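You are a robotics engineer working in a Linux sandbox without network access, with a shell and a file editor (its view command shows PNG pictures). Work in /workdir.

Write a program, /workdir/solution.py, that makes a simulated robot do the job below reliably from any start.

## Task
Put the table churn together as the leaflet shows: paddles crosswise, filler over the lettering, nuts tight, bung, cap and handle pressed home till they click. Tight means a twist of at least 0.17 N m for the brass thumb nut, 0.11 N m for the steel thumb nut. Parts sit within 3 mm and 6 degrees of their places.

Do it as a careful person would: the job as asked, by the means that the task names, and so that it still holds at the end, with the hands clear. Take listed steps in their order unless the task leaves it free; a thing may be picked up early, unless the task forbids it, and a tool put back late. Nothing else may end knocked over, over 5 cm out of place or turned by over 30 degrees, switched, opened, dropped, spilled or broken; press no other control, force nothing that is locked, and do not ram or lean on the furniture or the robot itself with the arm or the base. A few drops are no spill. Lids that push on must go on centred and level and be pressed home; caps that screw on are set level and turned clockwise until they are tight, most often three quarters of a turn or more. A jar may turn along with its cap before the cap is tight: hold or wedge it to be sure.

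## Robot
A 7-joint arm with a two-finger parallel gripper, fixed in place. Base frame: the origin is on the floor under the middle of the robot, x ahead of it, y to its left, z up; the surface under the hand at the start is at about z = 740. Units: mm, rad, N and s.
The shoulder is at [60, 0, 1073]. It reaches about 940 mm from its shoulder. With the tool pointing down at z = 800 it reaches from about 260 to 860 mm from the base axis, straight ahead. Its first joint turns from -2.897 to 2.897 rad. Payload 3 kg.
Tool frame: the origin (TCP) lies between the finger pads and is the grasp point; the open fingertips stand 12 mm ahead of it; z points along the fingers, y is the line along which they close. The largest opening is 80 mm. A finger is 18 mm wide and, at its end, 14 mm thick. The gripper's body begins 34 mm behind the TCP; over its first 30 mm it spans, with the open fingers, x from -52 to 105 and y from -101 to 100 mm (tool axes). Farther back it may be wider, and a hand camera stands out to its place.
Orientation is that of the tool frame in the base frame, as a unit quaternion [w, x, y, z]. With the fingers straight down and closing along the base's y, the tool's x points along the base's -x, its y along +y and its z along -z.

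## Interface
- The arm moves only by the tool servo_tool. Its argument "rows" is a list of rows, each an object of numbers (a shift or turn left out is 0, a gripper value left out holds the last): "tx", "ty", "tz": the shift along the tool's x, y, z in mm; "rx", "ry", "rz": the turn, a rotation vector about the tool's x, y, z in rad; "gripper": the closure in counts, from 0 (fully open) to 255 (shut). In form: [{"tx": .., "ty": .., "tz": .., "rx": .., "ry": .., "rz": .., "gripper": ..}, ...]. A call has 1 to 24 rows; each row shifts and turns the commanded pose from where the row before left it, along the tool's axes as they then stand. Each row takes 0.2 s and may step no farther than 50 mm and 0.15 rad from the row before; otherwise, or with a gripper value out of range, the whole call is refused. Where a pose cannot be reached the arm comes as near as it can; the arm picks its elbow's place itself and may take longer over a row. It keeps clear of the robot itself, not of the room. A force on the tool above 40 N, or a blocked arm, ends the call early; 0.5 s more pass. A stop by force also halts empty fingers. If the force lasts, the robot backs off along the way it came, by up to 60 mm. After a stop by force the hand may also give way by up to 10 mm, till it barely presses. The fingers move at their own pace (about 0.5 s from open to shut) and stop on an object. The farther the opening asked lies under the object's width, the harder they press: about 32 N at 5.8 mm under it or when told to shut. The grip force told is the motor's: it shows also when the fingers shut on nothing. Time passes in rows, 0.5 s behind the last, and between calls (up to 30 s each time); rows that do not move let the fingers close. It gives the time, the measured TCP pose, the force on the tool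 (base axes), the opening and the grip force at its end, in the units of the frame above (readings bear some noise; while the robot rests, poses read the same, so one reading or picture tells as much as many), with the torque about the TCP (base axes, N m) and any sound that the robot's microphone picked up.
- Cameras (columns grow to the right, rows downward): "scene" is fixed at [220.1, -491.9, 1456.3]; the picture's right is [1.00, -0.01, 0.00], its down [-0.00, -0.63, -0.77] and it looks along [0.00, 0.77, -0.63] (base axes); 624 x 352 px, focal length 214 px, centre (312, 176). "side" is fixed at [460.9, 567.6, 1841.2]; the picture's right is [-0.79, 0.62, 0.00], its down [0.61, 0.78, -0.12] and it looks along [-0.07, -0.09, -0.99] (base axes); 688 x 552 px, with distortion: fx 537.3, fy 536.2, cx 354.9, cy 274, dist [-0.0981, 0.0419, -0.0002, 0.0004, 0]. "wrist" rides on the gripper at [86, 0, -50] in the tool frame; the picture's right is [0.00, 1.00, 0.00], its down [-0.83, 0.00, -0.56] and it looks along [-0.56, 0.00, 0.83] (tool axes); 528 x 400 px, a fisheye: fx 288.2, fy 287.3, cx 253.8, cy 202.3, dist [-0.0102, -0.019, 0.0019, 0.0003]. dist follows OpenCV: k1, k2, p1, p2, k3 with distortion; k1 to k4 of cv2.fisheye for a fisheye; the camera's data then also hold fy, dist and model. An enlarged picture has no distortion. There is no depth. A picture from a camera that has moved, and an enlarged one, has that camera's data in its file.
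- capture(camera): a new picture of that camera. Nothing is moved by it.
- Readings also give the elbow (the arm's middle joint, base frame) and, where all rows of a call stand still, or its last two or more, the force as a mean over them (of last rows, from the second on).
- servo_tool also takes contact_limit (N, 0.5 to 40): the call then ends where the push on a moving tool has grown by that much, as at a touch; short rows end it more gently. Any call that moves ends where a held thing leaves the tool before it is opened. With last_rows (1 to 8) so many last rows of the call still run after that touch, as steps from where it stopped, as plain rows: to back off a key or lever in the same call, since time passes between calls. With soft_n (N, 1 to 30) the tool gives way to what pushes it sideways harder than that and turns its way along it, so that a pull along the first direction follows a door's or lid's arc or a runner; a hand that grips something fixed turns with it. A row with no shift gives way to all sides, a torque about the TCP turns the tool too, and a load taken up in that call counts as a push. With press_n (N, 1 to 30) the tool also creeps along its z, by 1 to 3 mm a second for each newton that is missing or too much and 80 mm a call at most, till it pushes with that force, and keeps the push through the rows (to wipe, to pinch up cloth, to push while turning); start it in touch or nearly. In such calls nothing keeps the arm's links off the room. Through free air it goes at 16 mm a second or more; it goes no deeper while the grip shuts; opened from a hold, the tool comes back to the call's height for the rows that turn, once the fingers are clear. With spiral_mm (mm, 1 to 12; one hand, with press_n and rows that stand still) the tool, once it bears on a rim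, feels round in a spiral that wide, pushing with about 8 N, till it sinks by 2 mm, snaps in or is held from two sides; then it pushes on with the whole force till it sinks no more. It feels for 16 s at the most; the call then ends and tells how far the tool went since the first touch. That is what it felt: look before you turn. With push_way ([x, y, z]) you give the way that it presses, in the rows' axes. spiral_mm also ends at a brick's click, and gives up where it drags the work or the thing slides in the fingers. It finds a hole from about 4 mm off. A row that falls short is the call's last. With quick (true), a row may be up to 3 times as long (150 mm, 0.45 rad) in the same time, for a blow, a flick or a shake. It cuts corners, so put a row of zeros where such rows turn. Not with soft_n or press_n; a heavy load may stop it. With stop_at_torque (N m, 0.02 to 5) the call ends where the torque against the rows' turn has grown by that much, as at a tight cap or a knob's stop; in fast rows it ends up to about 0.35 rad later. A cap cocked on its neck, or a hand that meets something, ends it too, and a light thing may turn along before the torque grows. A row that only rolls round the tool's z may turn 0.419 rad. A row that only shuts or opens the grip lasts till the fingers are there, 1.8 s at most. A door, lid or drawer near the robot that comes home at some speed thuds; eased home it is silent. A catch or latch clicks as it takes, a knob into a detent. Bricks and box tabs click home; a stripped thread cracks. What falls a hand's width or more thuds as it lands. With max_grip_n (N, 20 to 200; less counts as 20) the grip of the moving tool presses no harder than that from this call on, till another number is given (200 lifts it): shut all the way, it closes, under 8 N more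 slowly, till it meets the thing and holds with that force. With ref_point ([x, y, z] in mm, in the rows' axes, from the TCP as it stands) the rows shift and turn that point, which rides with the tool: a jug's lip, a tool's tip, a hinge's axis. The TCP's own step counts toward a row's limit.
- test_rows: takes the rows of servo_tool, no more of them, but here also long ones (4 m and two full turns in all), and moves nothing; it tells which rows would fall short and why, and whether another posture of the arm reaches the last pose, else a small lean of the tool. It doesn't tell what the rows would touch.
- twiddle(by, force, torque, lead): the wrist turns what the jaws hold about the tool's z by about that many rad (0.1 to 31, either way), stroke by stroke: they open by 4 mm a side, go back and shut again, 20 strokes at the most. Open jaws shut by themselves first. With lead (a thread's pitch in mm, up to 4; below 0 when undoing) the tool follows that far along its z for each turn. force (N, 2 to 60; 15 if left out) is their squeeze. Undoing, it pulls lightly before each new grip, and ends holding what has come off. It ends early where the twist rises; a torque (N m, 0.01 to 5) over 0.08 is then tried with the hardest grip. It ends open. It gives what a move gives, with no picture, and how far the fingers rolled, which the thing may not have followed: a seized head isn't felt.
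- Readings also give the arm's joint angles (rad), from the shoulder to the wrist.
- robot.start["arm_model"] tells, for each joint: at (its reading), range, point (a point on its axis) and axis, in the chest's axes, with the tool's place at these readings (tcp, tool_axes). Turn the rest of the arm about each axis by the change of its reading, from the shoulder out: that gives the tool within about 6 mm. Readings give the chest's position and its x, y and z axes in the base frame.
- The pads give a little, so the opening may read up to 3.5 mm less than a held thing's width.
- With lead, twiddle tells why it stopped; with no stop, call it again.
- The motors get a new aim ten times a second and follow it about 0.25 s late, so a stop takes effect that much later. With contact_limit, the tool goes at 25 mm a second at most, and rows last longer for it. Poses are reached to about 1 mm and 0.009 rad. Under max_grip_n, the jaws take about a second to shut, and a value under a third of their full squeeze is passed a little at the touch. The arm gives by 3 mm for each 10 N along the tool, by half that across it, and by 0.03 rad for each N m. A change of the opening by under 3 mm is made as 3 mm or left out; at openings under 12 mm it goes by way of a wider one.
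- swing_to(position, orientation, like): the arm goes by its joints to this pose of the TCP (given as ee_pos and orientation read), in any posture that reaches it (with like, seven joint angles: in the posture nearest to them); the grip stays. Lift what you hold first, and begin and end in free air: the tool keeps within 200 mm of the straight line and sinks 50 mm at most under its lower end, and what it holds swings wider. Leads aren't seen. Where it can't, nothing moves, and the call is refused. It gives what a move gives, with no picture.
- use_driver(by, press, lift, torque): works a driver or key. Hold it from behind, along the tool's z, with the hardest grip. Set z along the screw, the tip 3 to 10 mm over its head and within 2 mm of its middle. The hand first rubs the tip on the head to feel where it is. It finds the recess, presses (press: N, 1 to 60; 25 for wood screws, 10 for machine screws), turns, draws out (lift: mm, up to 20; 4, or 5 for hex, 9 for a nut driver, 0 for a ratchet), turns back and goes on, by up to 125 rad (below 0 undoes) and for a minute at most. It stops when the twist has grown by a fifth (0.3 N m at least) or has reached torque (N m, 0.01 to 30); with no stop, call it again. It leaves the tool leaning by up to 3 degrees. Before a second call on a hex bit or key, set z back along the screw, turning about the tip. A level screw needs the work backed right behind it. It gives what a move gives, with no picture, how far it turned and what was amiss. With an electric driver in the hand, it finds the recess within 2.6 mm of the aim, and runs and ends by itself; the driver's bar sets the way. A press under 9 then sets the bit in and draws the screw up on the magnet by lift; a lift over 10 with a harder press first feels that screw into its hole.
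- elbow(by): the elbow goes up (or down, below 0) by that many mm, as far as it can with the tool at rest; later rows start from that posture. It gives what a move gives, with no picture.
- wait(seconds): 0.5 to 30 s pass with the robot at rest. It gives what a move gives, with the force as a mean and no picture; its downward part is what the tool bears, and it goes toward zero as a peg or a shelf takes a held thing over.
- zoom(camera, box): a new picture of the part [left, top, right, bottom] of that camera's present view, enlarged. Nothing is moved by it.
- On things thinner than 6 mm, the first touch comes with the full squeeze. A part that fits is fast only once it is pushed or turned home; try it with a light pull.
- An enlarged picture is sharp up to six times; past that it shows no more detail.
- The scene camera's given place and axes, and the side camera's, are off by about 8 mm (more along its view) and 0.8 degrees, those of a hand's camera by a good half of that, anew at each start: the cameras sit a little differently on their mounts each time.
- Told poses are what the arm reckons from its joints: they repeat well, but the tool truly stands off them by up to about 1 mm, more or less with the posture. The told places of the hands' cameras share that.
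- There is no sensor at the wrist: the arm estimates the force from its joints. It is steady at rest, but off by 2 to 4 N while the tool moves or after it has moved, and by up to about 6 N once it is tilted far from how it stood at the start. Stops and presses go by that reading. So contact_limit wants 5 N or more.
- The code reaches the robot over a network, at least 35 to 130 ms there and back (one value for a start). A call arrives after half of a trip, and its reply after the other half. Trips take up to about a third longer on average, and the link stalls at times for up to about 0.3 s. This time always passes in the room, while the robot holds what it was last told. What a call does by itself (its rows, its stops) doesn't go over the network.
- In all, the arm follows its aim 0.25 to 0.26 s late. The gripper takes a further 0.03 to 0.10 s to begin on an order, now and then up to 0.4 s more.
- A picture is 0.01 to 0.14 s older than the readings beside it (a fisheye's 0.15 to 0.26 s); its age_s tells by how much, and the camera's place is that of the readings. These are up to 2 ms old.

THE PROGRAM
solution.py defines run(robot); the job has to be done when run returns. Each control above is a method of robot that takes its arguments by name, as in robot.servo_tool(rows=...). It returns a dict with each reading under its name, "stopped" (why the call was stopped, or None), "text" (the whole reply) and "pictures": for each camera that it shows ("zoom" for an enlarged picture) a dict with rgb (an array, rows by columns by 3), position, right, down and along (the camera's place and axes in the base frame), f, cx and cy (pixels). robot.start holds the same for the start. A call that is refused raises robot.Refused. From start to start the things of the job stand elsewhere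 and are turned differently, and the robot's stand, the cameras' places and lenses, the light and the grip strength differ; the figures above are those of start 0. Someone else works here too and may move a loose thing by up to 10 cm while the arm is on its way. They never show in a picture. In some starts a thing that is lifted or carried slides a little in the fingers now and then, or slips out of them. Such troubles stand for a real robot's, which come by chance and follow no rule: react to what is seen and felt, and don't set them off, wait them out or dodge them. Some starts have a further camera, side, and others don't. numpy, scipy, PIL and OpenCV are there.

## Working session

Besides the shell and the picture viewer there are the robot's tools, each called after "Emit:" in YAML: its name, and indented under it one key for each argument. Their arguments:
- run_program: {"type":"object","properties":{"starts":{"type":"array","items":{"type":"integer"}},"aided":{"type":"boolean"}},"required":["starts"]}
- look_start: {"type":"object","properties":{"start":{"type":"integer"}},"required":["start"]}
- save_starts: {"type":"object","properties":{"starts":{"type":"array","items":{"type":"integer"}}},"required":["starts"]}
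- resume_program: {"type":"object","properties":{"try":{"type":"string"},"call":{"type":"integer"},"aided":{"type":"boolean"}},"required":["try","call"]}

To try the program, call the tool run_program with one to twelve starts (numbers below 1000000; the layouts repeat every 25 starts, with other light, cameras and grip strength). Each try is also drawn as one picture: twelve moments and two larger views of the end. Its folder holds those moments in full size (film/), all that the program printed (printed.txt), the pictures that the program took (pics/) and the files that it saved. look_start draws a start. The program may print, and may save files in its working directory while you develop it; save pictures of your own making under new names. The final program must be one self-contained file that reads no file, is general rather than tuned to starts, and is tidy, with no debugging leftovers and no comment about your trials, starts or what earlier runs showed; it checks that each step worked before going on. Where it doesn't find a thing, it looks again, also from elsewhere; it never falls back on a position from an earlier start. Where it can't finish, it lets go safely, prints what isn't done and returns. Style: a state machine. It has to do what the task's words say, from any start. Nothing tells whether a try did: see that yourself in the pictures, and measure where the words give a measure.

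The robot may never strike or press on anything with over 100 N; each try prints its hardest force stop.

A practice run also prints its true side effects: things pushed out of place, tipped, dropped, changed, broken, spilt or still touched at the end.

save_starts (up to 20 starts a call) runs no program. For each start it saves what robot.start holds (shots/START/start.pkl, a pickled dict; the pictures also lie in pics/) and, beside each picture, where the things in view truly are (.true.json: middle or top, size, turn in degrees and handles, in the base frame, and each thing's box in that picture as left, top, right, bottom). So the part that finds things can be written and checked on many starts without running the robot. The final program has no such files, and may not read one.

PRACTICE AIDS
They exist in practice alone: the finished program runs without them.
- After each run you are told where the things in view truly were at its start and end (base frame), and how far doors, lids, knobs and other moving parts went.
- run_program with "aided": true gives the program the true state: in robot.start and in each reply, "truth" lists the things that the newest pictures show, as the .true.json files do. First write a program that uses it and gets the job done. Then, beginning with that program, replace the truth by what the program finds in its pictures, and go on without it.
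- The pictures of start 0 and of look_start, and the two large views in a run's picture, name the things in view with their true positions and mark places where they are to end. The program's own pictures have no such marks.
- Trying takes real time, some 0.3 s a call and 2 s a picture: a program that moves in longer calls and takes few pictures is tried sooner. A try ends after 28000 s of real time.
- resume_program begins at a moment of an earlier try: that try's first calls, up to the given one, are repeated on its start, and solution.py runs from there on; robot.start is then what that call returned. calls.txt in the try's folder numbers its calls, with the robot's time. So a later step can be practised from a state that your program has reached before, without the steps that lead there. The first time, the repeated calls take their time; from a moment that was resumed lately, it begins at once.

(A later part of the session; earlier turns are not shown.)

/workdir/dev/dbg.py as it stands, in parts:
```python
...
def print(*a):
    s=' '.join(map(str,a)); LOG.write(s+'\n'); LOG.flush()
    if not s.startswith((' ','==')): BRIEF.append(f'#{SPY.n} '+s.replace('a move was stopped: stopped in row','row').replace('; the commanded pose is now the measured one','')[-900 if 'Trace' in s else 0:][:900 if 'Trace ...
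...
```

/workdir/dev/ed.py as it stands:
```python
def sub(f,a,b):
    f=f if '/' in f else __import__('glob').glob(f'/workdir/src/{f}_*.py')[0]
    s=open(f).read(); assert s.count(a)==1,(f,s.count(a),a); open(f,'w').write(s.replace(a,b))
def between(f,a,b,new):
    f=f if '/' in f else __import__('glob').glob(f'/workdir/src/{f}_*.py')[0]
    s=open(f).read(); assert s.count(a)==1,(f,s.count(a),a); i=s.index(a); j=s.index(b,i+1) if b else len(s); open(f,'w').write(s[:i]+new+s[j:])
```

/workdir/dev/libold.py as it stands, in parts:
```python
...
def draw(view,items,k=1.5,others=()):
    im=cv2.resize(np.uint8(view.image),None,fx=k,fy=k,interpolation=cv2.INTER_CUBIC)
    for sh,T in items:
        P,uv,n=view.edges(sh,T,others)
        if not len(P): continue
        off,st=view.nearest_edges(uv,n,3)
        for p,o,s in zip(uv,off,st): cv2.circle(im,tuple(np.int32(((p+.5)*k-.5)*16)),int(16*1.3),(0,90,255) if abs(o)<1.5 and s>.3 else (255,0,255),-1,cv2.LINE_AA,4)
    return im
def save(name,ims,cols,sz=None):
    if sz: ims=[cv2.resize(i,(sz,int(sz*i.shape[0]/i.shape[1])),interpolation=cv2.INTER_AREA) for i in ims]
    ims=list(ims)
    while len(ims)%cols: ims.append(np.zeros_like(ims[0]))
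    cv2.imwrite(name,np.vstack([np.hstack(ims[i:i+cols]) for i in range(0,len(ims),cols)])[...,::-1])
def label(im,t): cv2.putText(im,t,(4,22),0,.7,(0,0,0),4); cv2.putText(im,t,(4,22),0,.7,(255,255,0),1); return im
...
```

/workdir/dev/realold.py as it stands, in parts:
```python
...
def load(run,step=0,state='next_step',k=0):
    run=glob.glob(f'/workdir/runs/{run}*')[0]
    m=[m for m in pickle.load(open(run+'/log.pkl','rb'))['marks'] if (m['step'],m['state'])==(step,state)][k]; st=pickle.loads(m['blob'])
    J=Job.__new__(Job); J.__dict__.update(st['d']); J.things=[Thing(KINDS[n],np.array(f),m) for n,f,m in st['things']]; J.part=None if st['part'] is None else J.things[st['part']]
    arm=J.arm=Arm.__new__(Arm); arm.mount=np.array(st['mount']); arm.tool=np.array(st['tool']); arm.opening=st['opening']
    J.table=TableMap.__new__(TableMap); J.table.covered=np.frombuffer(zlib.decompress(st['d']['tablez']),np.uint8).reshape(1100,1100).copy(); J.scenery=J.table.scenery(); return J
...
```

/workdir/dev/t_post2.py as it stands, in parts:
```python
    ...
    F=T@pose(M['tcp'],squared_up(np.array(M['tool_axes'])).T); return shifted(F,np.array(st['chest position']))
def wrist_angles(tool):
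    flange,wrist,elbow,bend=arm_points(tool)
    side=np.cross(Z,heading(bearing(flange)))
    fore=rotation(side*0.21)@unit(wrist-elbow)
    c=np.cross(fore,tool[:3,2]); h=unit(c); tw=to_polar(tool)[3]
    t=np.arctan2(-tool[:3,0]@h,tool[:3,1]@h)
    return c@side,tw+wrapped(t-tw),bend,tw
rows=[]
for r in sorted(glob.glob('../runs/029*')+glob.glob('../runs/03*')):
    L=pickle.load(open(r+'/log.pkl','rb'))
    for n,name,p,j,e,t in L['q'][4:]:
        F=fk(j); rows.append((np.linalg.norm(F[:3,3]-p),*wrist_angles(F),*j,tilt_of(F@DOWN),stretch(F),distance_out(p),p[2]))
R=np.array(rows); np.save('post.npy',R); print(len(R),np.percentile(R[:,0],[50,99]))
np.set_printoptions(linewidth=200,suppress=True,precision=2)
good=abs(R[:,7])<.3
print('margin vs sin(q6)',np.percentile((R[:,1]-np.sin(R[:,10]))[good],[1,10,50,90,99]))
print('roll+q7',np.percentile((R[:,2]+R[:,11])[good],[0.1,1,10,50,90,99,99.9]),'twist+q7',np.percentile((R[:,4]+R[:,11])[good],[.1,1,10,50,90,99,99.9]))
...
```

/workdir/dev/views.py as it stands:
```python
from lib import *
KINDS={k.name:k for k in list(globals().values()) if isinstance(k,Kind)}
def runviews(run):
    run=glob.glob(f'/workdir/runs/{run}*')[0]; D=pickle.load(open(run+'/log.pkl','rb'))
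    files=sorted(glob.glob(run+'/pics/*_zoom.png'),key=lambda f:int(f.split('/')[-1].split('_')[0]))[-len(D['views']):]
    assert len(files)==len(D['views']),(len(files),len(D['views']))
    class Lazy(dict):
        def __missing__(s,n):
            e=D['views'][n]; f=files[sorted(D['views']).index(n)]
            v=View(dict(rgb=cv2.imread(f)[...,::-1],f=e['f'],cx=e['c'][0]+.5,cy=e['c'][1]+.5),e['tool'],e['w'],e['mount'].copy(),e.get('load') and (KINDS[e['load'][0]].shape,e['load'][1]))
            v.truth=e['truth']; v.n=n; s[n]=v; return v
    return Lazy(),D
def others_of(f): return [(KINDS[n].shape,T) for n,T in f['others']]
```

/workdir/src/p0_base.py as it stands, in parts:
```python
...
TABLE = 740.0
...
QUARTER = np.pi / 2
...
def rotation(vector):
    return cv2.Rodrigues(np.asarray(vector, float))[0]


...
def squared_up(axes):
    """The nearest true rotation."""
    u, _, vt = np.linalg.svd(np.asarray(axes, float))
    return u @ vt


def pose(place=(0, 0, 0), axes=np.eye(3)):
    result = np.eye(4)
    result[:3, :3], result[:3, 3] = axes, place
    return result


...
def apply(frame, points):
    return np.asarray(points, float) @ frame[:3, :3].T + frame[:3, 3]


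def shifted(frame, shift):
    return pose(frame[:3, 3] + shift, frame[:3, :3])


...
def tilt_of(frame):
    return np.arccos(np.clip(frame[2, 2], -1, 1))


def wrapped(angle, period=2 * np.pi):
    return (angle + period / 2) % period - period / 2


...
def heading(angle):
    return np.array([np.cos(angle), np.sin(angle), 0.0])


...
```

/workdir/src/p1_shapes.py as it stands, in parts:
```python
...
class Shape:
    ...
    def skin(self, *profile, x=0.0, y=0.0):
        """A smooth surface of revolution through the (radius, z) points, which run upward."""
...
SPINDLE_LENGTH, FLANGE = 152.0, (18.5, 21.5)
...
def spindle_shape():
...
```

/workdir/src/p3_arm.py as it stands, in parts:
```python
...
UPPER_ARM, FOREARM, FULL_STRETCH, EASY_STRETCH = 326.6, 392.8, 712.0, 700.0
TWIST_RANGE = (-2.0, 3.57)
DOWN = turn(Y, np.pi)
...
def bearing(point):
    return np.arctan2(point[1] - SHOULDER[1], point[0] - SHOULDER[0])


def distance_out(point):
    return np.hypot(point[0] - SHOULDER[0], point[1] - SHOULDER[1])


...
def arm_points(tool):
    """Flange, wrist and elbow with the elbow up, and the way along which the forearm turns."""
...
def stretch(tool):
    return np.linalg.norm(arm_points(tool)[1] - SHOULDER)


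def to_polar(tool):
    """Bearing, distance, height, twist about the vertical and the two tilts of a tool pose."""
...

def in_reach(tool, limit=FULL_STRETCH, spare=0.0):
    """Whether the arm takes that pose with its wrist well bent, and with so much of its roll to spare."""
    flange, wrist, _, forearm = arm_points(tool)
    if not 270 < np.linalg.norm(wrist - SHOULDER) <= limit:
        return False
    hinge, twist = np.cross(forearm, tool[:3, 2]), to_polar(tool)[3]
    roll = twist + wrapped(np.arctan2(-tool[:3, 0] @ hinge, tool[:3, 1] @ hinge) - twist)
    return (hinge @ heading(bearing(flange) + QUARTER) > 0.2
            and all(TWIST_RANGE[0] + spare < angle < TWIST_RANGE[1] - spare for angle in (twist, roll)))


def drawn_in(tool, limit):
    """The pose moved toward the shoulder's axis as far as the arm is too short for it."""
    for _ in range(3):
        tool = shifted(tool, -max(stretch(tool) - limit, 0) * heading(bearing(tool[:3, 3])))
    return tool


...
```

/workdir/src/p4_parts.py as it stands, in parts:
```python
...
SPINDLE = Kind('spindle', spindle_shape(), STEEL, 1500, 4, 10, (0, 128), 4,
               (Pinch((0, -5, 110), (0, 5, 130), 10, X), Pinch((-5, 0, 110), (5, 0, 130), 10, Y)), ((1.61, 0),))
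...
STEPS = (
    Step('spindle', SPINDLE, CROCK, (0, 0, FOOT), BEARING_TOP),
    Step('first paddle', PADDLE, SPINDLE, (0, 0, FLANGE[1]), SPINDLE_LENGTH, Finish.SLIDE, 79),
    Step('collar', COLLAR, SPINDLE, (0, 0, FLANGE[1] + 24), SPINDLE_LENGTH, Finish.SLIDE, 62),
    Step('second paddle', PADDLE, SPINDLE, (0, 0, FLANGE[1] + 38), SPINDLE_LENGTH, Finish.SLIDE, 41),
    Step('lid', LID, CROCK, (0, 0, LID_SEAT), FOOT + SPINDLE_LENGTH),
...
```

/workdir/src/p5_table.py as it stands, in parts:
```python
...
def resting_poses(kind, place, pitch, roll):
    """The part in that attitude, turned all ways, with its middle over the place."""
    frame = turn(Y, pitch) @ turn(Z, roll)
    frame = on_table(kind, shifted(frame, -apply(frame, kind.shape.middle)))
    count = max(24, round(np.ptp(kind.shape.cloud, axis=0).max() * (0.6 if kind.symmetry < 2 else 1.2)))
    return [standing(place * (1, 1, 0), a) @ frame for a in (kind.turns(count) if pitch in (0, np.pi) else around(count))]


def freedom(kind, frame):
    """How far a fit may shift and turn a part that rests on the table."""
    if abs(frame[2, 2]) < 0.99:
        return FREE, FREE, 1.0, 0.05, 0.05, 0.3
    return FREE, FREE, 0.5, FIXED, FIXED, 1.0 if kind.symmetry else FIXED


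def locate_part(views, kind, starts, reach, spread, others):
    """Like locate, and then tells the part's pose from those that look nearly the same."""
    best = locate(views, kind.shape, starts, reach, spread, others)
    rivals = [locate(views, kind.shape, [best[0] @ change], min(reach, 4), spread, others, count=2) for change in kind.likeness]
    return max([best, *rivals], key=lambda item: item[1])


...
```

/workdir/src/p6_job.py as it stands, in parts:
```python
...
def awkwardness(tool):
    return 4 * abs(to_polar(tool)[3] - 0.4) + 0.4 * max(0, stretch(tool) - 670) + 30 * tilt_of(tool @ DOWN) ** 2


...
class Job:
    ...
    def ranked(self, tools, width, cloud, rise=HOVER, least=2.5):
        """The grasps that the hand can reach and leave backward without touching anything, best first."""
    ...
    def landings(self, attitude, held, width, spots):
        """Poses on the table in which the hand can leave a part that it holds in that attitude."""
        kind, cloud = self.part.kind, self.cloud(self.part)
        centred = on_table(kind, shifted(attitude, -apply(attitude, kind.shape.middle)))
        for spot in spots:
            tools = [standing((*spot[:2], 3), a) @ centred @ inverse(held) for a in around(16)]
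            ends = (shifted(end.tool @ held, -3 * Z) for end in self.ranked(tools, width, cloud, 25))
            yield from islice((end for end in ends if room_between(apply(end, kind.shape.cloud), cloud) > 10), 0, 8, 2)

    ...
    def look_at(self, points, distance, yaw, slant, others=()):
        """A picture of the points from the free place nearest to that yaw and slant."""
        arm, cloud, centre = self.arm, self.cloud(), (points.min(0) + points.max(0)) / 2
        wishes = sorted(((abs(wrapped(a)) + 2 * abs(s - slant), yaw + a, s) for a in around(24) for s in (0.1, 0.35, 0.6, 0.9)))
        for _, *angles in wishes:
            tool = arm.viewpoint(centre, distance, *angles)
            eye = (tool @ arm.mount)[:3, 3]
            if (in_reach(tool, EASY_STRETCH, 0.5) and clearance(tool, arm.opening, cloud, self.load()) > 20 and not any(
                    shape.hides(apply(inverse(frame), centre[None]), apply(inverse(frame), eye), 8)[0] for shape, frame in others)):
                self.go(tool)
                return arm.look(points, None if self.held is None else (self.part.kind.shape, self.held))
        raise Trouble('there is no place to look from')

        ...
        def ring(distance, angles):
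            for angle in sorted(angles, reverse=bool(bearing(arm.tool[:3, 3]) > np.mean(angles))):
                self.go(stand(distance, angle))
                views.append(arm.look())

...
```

View /workdir/pics/m.png

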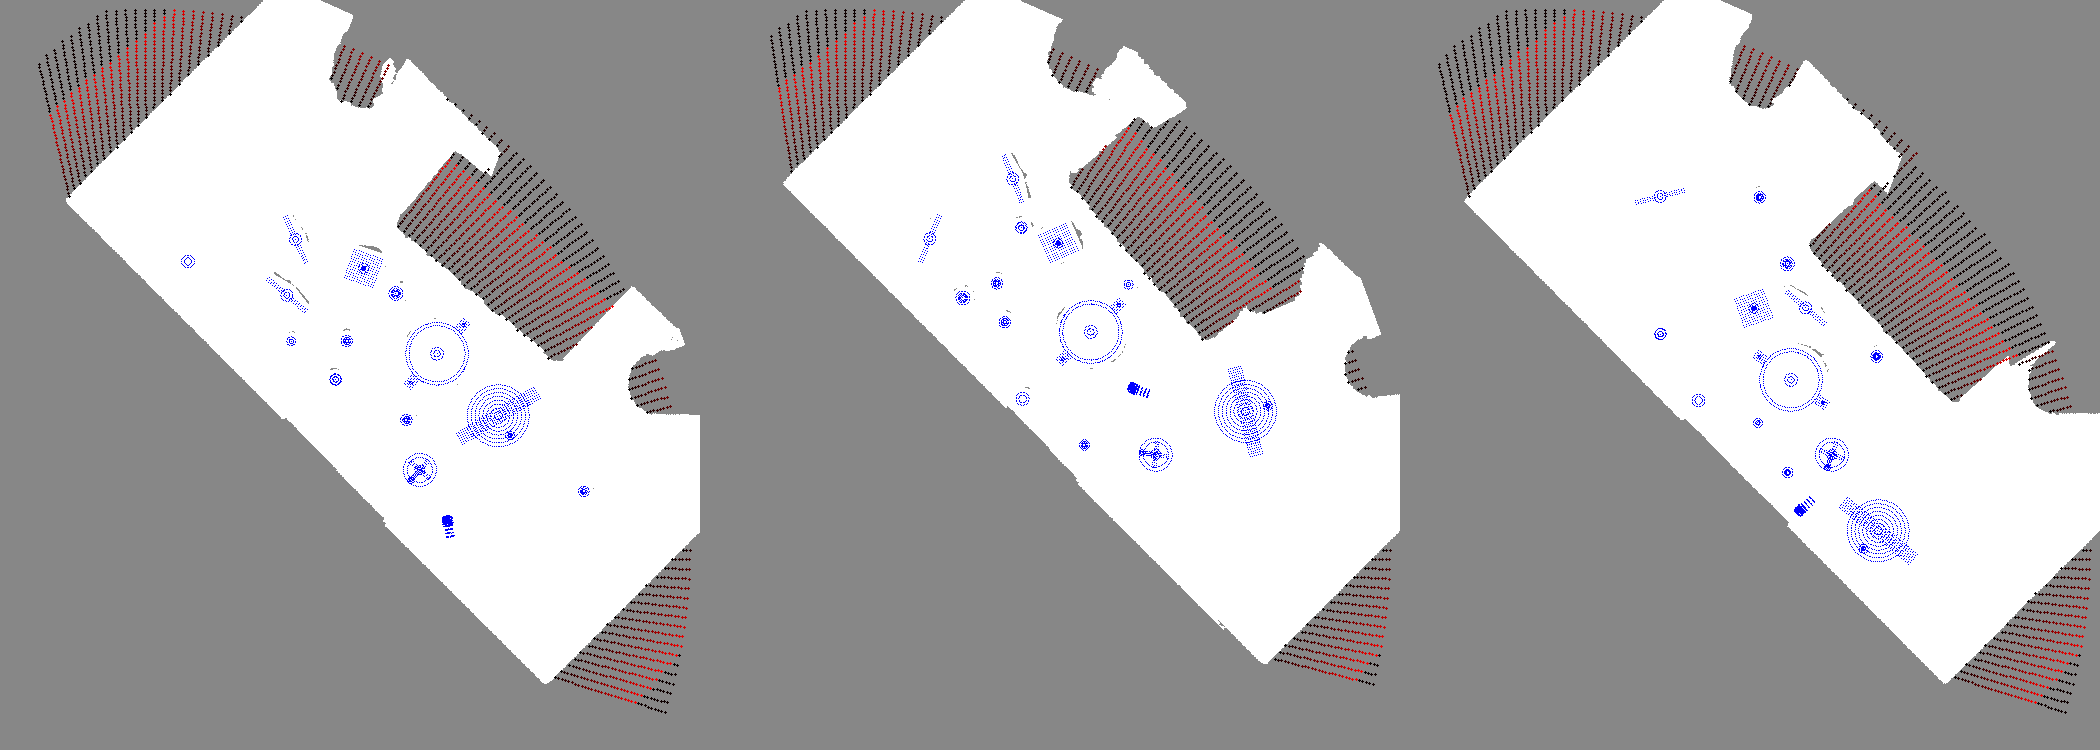

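```bash
cd /workdir/dev; cat > t_post3.py <<'E'
from lib import *
st=pickle.load(open('../shots/0/start.pkl','rb')); M=st['arm_model']
def fk(q):
    T=np.eye(4)
    for at,p,ax,a in zip(M['at'],M['point'],M['axis'],q):
        T=T@pose(p)@pose(axes=rotation(np.array(ax)*(a-at)))@pose(-np.array(p))
    F=T@pose(M['tcp'],squared_up(np.array(M['tool_axes'])).T); return shifted(F,np.array(st['chest position']))
np.set_printoptions(linewidth=200,suppress=True,precision=2)
for r in sorted(glob.glob('../runs/028*')+glob.glob('../runs/029*')+glob.glob('../runs/030*')):
    L=pickle.load(open(r+'/log.pkl','rb')); last=-9
    for n,name,p,j,e,t in L['q'][4:]:
        F=fk(j); fl,w,el,fore=arm_points(F); side=heading(bearing(fl)+QUARTER); m=np.cross(fore,F[:3,2])@side
        if m<.2 and p[2]<800:
            mk=[x for x in L['marks'] if x['n']<n][-1]
            if n-last>3: print(r[-10:],n,mk['state'],STEPS[min(mk['step'],12)].name,'r',round(distance_out(p)),'margin',round(m,2),'lat',round(F[:3,2]@side,2),'twist',round(to_polar(F)[3],2),np.array(j[1:]))
            last=n
E
python3 t_post3.py
```

```text
28_start10 327 restage second brass nut r 599 margin 0.02 lat 0.25 twist 0.61 [ 0.67  0.48  2.21 -0.04  0.04 -0.76]
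28_start10 431 pick bung r 439 margin 0.19 lat -0.0 twist 0.32 [ 0.41  0.2   2.54 -0.4   0.21 -0.02]
28_start15 232 restage lid r 714 margin 0.09 lat 0.17 twist 0.36 [ 0.82  0.2   1.8   0.27  0.11 -0.69]
28_start15 386 restage second brass nut r 579 margin -0.22 lat 0.18 twist 0.35 [ 0.64  0.17  2.24 -0.89 -0.21  0.31]
028_start2 175 restage second paddle r 567 margin 0.16 lat 0.14 twist 0.57 [ 0.54  0.22  2.25  0.16  0.17 -0.78]
028_start2 228 restage lid r 742 margin -0.09 lat 0.24 twist 0.34 [ 0.9   0.22  1.63  1.06  0.05 -1.41]
028_start7 136 pick collar r 417 margin 0.2 lat -0.0 twist 0.28 [ 0.31  0.04  2.64 -0.07  0.2  -0.23]
028_start7 237 pick first brass nut r 401 margin 0.17 lat -0.0 twist 0.45 [ 0.33 -0.39  2.66  0.59  0.21 -0.89]
028_start7 296 pick second brass nut r 453 margin 0.19 lat -0.0 twist 0.37 [ 0.45 -0.13  2.5   0.27  0.2  -0.57]
028_start9 216 restage lid r 540 margin -0.05 lat 0.14 twist 0.43 [ 0.51  0.23  2.34  0.8   0.   -1.19]
29_start10 306 restage second brass nut r 598 margin 0.01 lat 0.25 twist 0.62 [ 0.67  0.49  2.21 -0.16  0.03 -0.67]
29_start10 412 pick bung r 439 margin 0.19 lat -0.0 twist 0.32 [ 0.43  0.3   2.53 -0.55  0.24  0.08]
29_start10 657 restage handle r 575 margin -0.07 lat 0.62 twist 0.98 [ 0.6   0.31  2.12  1.4   0.48 -2.42]
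29_start10 712 restage handle r 596 margin 0.2 lat -0.72 twist 1.85 [ 0.73 -0.13  1.94 -1.17  0.78 -0.68]
29_start10 719 restage handle r 594 margin -0.27 lat 0.49 twist 0.69 [ 0.81  0.8   2.05  1.57  0.   -2.52]
29_start17 236 restage lid r 601 margin -0.18 lat 0.37 twist 0.61 [ 0.61  0.3   2.06  1.52  0.16 -2.12]
29_start17 341 restage second brass nut r 580 margin -0.11 lat 0.1 twist 0.23 [ 0.58  0.25  2.25  0.71 -0.09 -0.93]
29_start18 161 pick collar r 420 margin 0.2 lat -0.0 twist 0.53 [ 0.32  0.09  2.63 -0.15  0.2  -0.42]
29_start18 321 restage second brass nut r 599 margin -0.02 lat 0.21 twist 0.51 [ 0.67  0.43  2.21 -0.33  0.   -0.41]
29_start18 499 pick pinion r 421 margin 0.16 lat 0.0 twist 0.46 [ 0.38 -0.09  2.61  0.22  0.16 -0.63]
29_start18 527 restage cap r 480 margin -0.06 lat 0.08 twist 0.33 [ 0.43  0.15  2.49  0.82 -0.02 -1.05]
29_start19 660 restage handle r 488 margin -0.31 lat 0.1 twist 0.22 [ 0.51  0.35  2.59  0.17 -0.32 -0.47]
029_start2 178 restage second paddle r 566 margin 0.15 lat 0.13 twist 0.57 [ 0.54  0.25  2.27  0.07  0.15 -0.71]
029_start2 231 restage lid r 742 margin -0.1 lat 0.23 twist 0.34 [ 0.91  0.27  1.64  0.99  0.02 -1.37]
029_start2 384 restage second brass nut r 572 margin -0.36 lat 0.23 twist 0.36 [ 0.69  0.45  2.37 -0.11 -0.35 -0.49]
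029_start2 400 restage second brass nut r 577 margin -0.15 lat 0.43 twist 0.73 [ 0.8   0.76  2.31  0.04 -0.1  -1.13]
029_start2 752 restage handle r 575 margin -0.24 lat 0.57 twist 0.8 [ 0.64  0.48  2.13  1.63  0.32 -2.53]
30_start18 166 pick collar r 420 margin 0.13 lat -0.0 twist 0.53 [ 0.4  -0.03  2.61  0.09  0.13 -0.59]
30_start18 328 restage second brass nut r 599 margin 0.19 lat 0.12 twist 0.51 [ 0.6   0.23  2.15 -0.01  0.2  -0.58]
30_start18 489 restage cap r 482 margin 0.06 lat 0.06 twist 0.33 [ 0.42  0.15  2.52 -0.02  0.06 -0.36]
30_start18 635 restage handle r 497 margin -0.25 lat 0.3 twist 0.57 [ 0.41  0.17  2.35  1.76  0.17 -2.25]
30_start20 116 pick first paddle r 403 margin 0.19 lat 0.0 twist 0.82 [ 0.27 -0.12  2.69  0.18  0.19 -0.95]
30_start20 629 restage handle r 599 margin 0.0 lat 0.64 twist 1.03 [ 0.64  0.3   2.05  1.29  0.52 -2.36]
30_start20 692 restage handle r 595 margin -0.2 lat 0.49 twist 0.74 [ 0.62  0.23  2.07  1.62  0.34 -2.35]
30_start21 256 restage lid r 635 margin 0.13 lat 0.1 twist 0.31 [ 0.64 -0.12  2.03  0.7   0.21 -0.89]
30_start21 671 restage handle r 525 margin -0.3 lat -0.24 twist -0.44 [ 0.55  0.44  2.26 -1.91  0.35  2.09]
30_start22 206 restage second paddle r 563 margin 0.18 lat 0.03 twist 0.19 [ 0.58  0.03  2.23  0.08  0.18 -0.28]
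30_start22 461 restage pinion r 599 margin -0.23 lat 0.28 twist 0.48 [ 0.7   0.45  2.26 -0.43 -0.21 -0.33]
30_start23 395 pick bung r 432 margin 0.18 lat -0.0 twist 0.4 [ 0.39  0.1   2.57 -0.21  0.18 -0.24]
30_start23 630 restage handle r 738 margin 0.16 lat -0.37 twist -0.68 [ 0.88 -0.36  1.67 -0.5   0.26  1.28]
030_start8 196 restage second paddle r 704 margin 0.14 lat 0.17 twist 0.41 [ 0.91  0.38  1.77 -0.41  0.17 -0.23]
```

```bash
cd /workdir/dev; cat > e9.py <<'E'
from ed import *
between('p3','def in_reach(','def drawn_in','''def wrist_angles(tool):
    """The wrist's bend, as a sine that is 0 where it is straight, and how much of its roll is left either way."""
    flange, _, _, forearm = arm_points(tool)
    side, hinge, twist = heading(bearing(flange) + QUARTER), np.cross(forearm, tool[:3, 2]), to_polar(tool)[3]
    bend = hinge @ side
    hinge += max(0, 0.05 - bend) * side
    roll = twist + wrapped(np.arctan2(-tool[:3, 0] @ hinge, tool[:3, 1] @ hinge) - twist)
    return bend, min(min(roll, twist) - TWIST_RANGE[0], TWIST_RANGE[1] - max(roll, twist))


def in_reach(tool, limit=FULL_STRETCH, least=(-0.35, 0.0)):
    """Whether the arm takes that pose within that stretch and with at least those wrist angles."""
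    return 270 < stretch(tool) <= limit and all(np.greater(wrist_angles(tool), least))


''')
sub('p6','in_reach(tool, EASY_STRETCH, 0.5)','in_reach(tool, EASY_STRETCH, (0.15, 0.5))')
sub('p6','''    return 4 * abs(to_polar(tool)[3] - 0.4) + 0.4 * max(0, stretch(tool) - 670) + 30 * tilt_of(tool @ DOWN) ** 2
''','''    return (4 * abs(to_polar(tool)[3] - 0.4) + 0.4 * max(0, stretch(tool) - 670) + 30 * tilt_of(tool @ DOWN) ** 2
            + 25 * max(0, 0.25 - wrist_angles(tool)[0]))
''')
sub('p6','''            ends = (shifted(end.tool @ held, -3 * Z) for end in self.ranked(tools, width, cloud, 25))
''','''            tools = [tool for tool in tools if in_reach(tool, least=(0.1, 0.1))]
            ends = (shifted(end.tool @ held, -3 * Z) for end in self.ranked(tools, width, cloud, 25))
''')
E
python3 e9.py; (for r in 031_start1 031_start3 026_start4 031_start5 026_start6 028_start7 030_start8 028_start9 029_start10 027_start12 027_start13; do timeout 250 python3 real.py $r 2>&1 | tail -1; done) > o1.txt & (for r in 031_start0 029_start2 027_start14 028_start15 027_start16 029_start17 030_start18 029_start19 030_start20 030_start21 030_start22 030_start23; do timeout 250 python3 real.py $r 2>&1 | tail -1; done) > o2.txt; wait; cat o1.txt o2.txt
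```

```text
031_start1 ['handle r=465 w21 9>-59 t0.3']
031_start3 ['second paddle r=800 w24 18>18 t0.0', 'handle r=548 w21 32>-53 t0.0']
026_start4 ['collar r=549 w26 -18>-18 t0.0', 'handle r=560 w21 32>-54 t0.0']
031_start5 ['lid r=838 w8 14>14 t0.0', 'SHIFT first brass nut 35 14s', 'first brass nut r=792 w22 5>5 t0.0', 'second brass nut r=813 w22 23>23 t0.0', 'cap r=608 w18 -32>-32 t0.0', 'handle r=620 w21 28>-57 t0.0']
026_start6 ['handle r=468 w21 -46>42 t0.0']
028_start7 ['cap r=804 w18 18>18 t0.0', 'handle r=437 w21 14>-55 t0.3']
030_start8 ['SHIFT spindle 47 0s', 'second paddle r=849 w8 18>18 t0.0', 'lid r=803 w8 5>5 t0.0', 'second brass nut r=598 w22 9>9 t0.0', 'handle r=613 w21 28>-52 t0.0']
028_start9 ['lid r=841 w8 18>18 t0.0', 'steel nut r=436 w20 14>14 t0.0', 'handle r=657 w21 -46>41 t0.0']
029_start10 ['second brass nut r=834 w22 23>23 t0.0', 'SHIFT steel nut 35 11s', 'steel nut r=804 w20 5>5 t0.0', 'handle r=545 w21 -41>42 t0.0']
027_start12 ['steel nut r=875 w20 -37>-37 t0.0', 'handle r=601 w21 -41>41 t0.0']
027_start13 ['collar r=678 w26 -23>-23 t0.0', 'second paddle r=794 w8 14>14 t0.0', 'second brass nut r=708 w22 14>14 t0.0', 'bung r=528 w29 23>23 t0.0', 'handle r=789 w21 32>-57 t0.0']
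031_start0 ['second paddle r=831 w24 18>18 t0.0', 'handle r=787 w21 28>28 t1.5', 'handle r=597 w21 -32>40 t0.2']
029_start2 ['second paddle r=811 w8 14>14 t0.0', 'lid r=838 w8 37>37 t0.0', 'SHIFT cap 47 50s', 'cap r=770 w18 -5>-5 t0.0', 'handle r=673 w21 0>0 t1.5', 'handle r=581 w21 -41>42 t0.0']
027_start14 ['second brass nut r=829 w22 23>23 t0.0', 'handle r=443 w21 32>-55 t0.0']
028_start15 ['second paddle r=824 w8 14>14 t0.0', 'lid r=863 w8 23>23 t0.0', 'handle r=641 w21 -46>41 t0.0']
027_start16 ['cap r=816 w18 23>23 t0.0', 'handle r=516 w21 9>9 t1.5', 'handle r=599 w21 28>-56 t0.0']
029_start17 ['second paddle r=675 w8 -9>-9 t0.0', 'lid r=842 w8 37>37 t0.0', 'second brass nut r=814 w22 23>23 t0.0', 'pinion r=768 w21 5>5 t0.0', 'handle r=645 w21 28>-58 t0.0']
030_start18 ['first paddle r=704 w24 0>0 t0.0', 'second brass nut r=821 w22 14>14 t0.0', 'cap r=487 w18 14>14 t0.0', 'handle r=534 w21 28>-58 t0.0']
029_start19 ['handle r=529 w21 23>-56 t0.1']
030_start20 ['SHIFT wheel 47 24s', 'wheel r=699 w20 28>28 t0.0', 'handle r=661 w21 -23>47 t0.3']
030_start21 ['lid r=820 w26 18>18 t0.0', 'first brass nut r=551 w22 5>5 t0.0', 'SHIFT handle 20 8s', 'handle r=513 w21 28>28 t1.5', 'handle r=576 w21 -18>48 t0.3']
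030_start22 ['first paddle r=801 w24 9>9 t0.0', 'second paddle r=815 w8 9>9 t0.0', 'pinion r=853 w21 32>32 t0.0', 'handle r=669 w21 23>-58 t0.1']
030_start23 ['handle r=773 w21 28>-57 t0.0']
```

```bash
cd /workdir/runs; for r in 031_start1 031_start3 031_start5 031_start11 031_start0 031_start4; do echo "--- $r"; grep -E "spindle=|dropped|fit#.* spindle 0.* tilt (8|9)" $r/log.txt | cut -c1-200 | head -12; done
```

```text
--- 031_start1
   dropped from [494. 593. 972.] lean -0.11
   fit#224 spindle 0.13 [499.63 599.81 744.84] yaw 54.2 tilt 9.3 (6.0s)
   patch#235 A=1340 [436. 527.] ('churn spindle', 3) [ 0.02 -0.   -0.21] spindle=0.57/t1.6 1.4s
   patch#238 A=1212 [844. 389.] ('crank wheel', 171) [-0.    0.   -0.04] spindle=0.28/t1.5 1.3s
   patch#240 A=976 [549. 659.] ('spindle holder', 74) [ 0.02  0.02 -0.07] spindle=0.30/t1.7 1.2s
   patch#243 A=1128 [438. 530.] ('churn spindle', 1) [ 0.02  0.   -0.14] spindle=0.56/t1.6 1.3s
   patch#327 A=1744 [420. 512.] ('churn spindle', 25) [-0.   -0.01 -0.23] spindle=0.48/t1.5 1.4s
   patch#330 A=1084 [844. 387.] ('crank wheel', 170) [-0.01 -0.   -0.1 ] spindle=0.31/t1.6 1.4s
   patch#332 A=948 [548. 657.] ('spindle holder', 72) [ 0.23  0.27 -0.37] spindle=0.24/t1.6 1.4s
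   patch#335 A=1524 [417. 510.] ('churn spindle', 28) [-0.01 -0.02  0.04] spindle=0.43/t1.5 1.5s
   fit#340 spindle 0.56 [383.44 470.69 750.69] yaw 45.1 tilt 87.6 (0.2s)
   fit#348 spindle 0.54 [110.4  615.99 769.98] yaw 161.3 tilt 81.4 (0.1s)
--- 031_start3
   dropped from [399. 558. 983.] lean -0.04
   fit#170 spindle 0.20 [477.8  275.13 747.88] yaw 5.2 tilt 9.0 (7.2s)
   patch#177 A=3932 [547. 618.] ('spindle cap', 143) [ 0.   -0.01 -0.01] spindle=0.26/t1.6 2.1s
   patch#179 A=3732 [572. 708.] ('churn paddle', 186) [ 0.08  0.02 -1.09] spindle=0.35/t1.6 1.9s
   patch#181 A=3956 [653. 632.] ('brass thumb nut', 197) [ 0.02  0.02 -0.14] spindle=0.45/t1.6 2.0s
   patch#183 A=1792 [581. 586.] ('spindle cap', 137) [ 0.01 -0.   -0.05] spindle=0.42/t1.6 1.5s
   patch#185 A=940 [583. 643.] ('spindle cap', 183) [ 0.26  0.07 -0.39] spindle=0.16/t1.6 1.6s
   patch#188 A=1980 [516. 648.] ('spindle holder', 136) [ 0.01  0.03 -0.19] spindle=0.33/t1.6 1.6s
   patch#191 A=3656 [572. 708.] ('churn paddle', 186) [ 0.09 -0.   -0.65] spindle=0.41/t1.6 1.9s
   patch#244 A=8156 [792. 433.] ('brass thumb nut', 133) [ 0.01 -0.01 -0.02] spindle=0.43/t1.6 4.1s
   patch#247 A=1324 [500. 664.] ('churn paddle', 130) [ 0.    0.01 -0.03] spindle=0.30/t1.7 1.3s
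   fit#291 spindle 0.20 [478.75 275.29 747.97] yaw 36.4 tilt 8.0 (6.6s)
--- 031_start5
   dropped from [384. 480. 993.] lean -0.11
   fit#129 spindle 0.10 [390.35 488.23 744.18] yaw 74.4 tilt 9.5 (5.7s)
   patch#142 A=1892 [371. 407.] ('churn spindle', 18) [ 0.08  0.08 -0.44] spindle=0.54/t1.6 1.6s
   patch#145 A=1120 [638. 601.] ('churn paddle', 138) [-0.    0.01  0.03] spindle=0.24/t1.6 1.6s
   patch#149 A=1316 [369. 405.] ('churn spindle', 15) [ 0.08  0.08 -0.38] spindle=0.73/t1.6 1.6s
   fit#155 spindle 0.76 [411.9  447.48 749.94] yaw -134.8 tilt 92.1 (0.2s)
   fit#164 spindle 0.82 [ 32.58 626.58 779.96] yaw -22.1 tilt 91.1 (0.1s)
   fit#175 spindle 0.76 [ 31.68 627.66 749.74] yaw -24.6 tilt 92.1 (0.1s)
   dropped from [482. 247. 828.] lean 0.26
   dropped from [392. 369. 934.] lean -0.06
   dropped from [511. 545. 920.] lean -0.14
   dropped from [135. 616. 857.] lean 0.06
--- 031_start11
   dropped from [409. 547. 999.] lean 0.15
   fit#140 spindle 0.17 [539.54 426.02 748.45] yaw -96.4 tilt 8.6 (8.4s)
   patch#145 A=1536 [346. 599.] ('churn spindle', 10) [ 0.04  0.09 -0.29] spindle=0.37/t1.6 1.5s
   patch#148 A=1520 [753. 498.] ('churn lid', 192) [ 0.02  0.03 -0.07] spindle=0.35/t1.6 1.5s
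   patch#150 A=1228 [482. 778.] ('churn pinion', 119) [ 0.01  0.   -0.01] spindle=0.26/t1.6 1.5s
   patch#153 A=1000 [360. 590.] ('churn spindle', 15) [ 0.04  0.04 -0.37] spindle=0.32/t1.6 1.6s
   fit#188 spindle 0.21 [416.27 550.09 744.71] yaw 60.7 tilt 9.5 (7.9s)
   patch#198 A=660 [364. 592.] ('churn spindle', 19) [ 0.32  0.34 -0.98] spindle=0.25/t1.5 1.4s
   patch#201 A=976 [480. 787.] ('churn pinion', 128) [ 0.03  0.04 -0.15] spindle=0.25/t1.6 1.4s
   patch#251 A=1068 [756. 493.] ('churn lid', 187) [ 0.01  0.   -0.13] spindle=0.36/t1.6 1.4s
   patch#253 A=1064 [479. 778.] ('churn pinion', 119) [-0.    0.01 -0.04] spindle=0.24/t1.6 1.3s
   patch#309 A=1464 [345. 599.] ('churn spindle', 10) [ 0.05  0.05 -0.28] spindle=0.39/t1.6 1.6s
--- 031_start0
   dropped from [378. 633. 938.] lean -0.00
   dropped from [176. 627. 844.] lean 0.38
--- 031_start4
   dropped from [310. 598. 992.] lean 0.06
   patch#135 A=2676 [204. 624.] ('churn spindle', 6) [ 0.02  0.03 -0.46] spindle=0.58/t1.6 1.6s
   patch#138 A=1336 [718. 479.] ('churn pinion', 150) [ 0.    0.01 -0.02] spindle=0.39/t1.6 1.5s
   patch#140 A=984 [417. 740.] ('spindle cap', 90) [ 0.01  0.02 -0.03] spindle=0.26/t1.7 1.5s
   patch#143 A=2508 [203. 625.] ('churn spindle', 5) [ 0.02  0.01 -0.49] spindle=0.55/t1.6 1.5s
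   fit#148 spindle 0.62 [261.32 584.25 749.95] yaw 147.4 tilt 92.3 (0.2s)
   dropped from [ 87. 526. 925.] lean 0.17
   dropped from [210. 540. 934.] lean -0.14
   dropped from [250. 738. 854.] lean -0.23
   dropped from [678. 221. 913.] lean 0.10
   dropped from [536. 281. 810.] lean 0.13
   dropped from [ 97. 597. 923.] lean -0.30
```

```bash
cd /workdir/dev; cat > t_sp.py <<'E'
from views import *
import re
old=SPINDLE.shape
def new_shape():
    s=spindle_shape(); s.pitch=1.2
    s.ring(9.5,FLANGE[0]); s.skin((4,1),(4,FLANGE[0]-1)); s.ring(3.5,0); return s
NEW=new_shape()
flip=pose(79*Z)@pose(axes=rotation(np.pi*np.array([-np.sin(1.61),0,np.cos(1.61)])))@pose(-79*Z)
ims=[]
for run in ('031_start1','031_start3','031_start4','031_start5','031_start11'):
    V,D=runviews(run+'/../'+run if 0 else run+'' ) if run!='031_start1' else runviews('031_start[1]/../031_start1')
    for l in open(f'/workdir/runs/{run}/log.txt'):
        m=re.match(r'\s+patch#(\d+) A=(\d+) \[\s*(-?\d+)\.\s+(-?\d+)\.\].*spindle=([\d.]+)',l)
        if not m: continue
        n,A,x,y=map(int,m.groups()[:4]); v=V[n]; c=np.array([x,y,TABLE]); out=[]
        tr=[t for t in v.truth if t['name']=='churn spindle' and np.hypot(t['centre'][0]-x,t['centre'][1]-y)<60]
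        for shape,lk,reach in ((old,(),9),(NEW,(flip,),9),(NEW,(flip,),30)):
            SPINDLE.shape,SPINDLE.likeness=shape,lk; P=resting_poses(SPINDLE,c,1.61,0); t=time.time()
            T,s=locate_part([v],SPINDLE,P,reach,freedom(SPINDLE,P[0]),())
            err=np.linalg.norm(apply(T,76*Z)-tr[0]['centre']).round() if tr else ''
            out.append(f'{s:.2f} t{np.degrees(tilt_of(T)):.0f} a{np.degrees(np.arctan2(T[1,2],T[0,2])):.0f} {err} {time.time()-t:.0f}s')
        print(run,n,tr and (tr[0]['yaw'],tr[0].get('tilt')),' | '.join(out),flush=True)
        if tr: ims.append(label(draw(v,[(NEW,T)],1),f'{run} {n} {s:.2f}'))
save('../pics/m.png',ims,4,450)
E
python3 t_sp.py
```

```text
Traceback (most recent call last):
  File "/workdir/dev/t_sp.py", line 15, in <module>
    n,A,x,y=map(int,m.groups()[:4]); v=V[n]; c=np.array([x,y,TABLE]); out=[]
                                       ~^^^
  File "/workdir/dev/views.py", line 9, in __missing__
    e=D['views'][n]; f=files[sorted(D['views']).index(n)]
      ~~~~~~~~~~^^^
KeyError: 235
```

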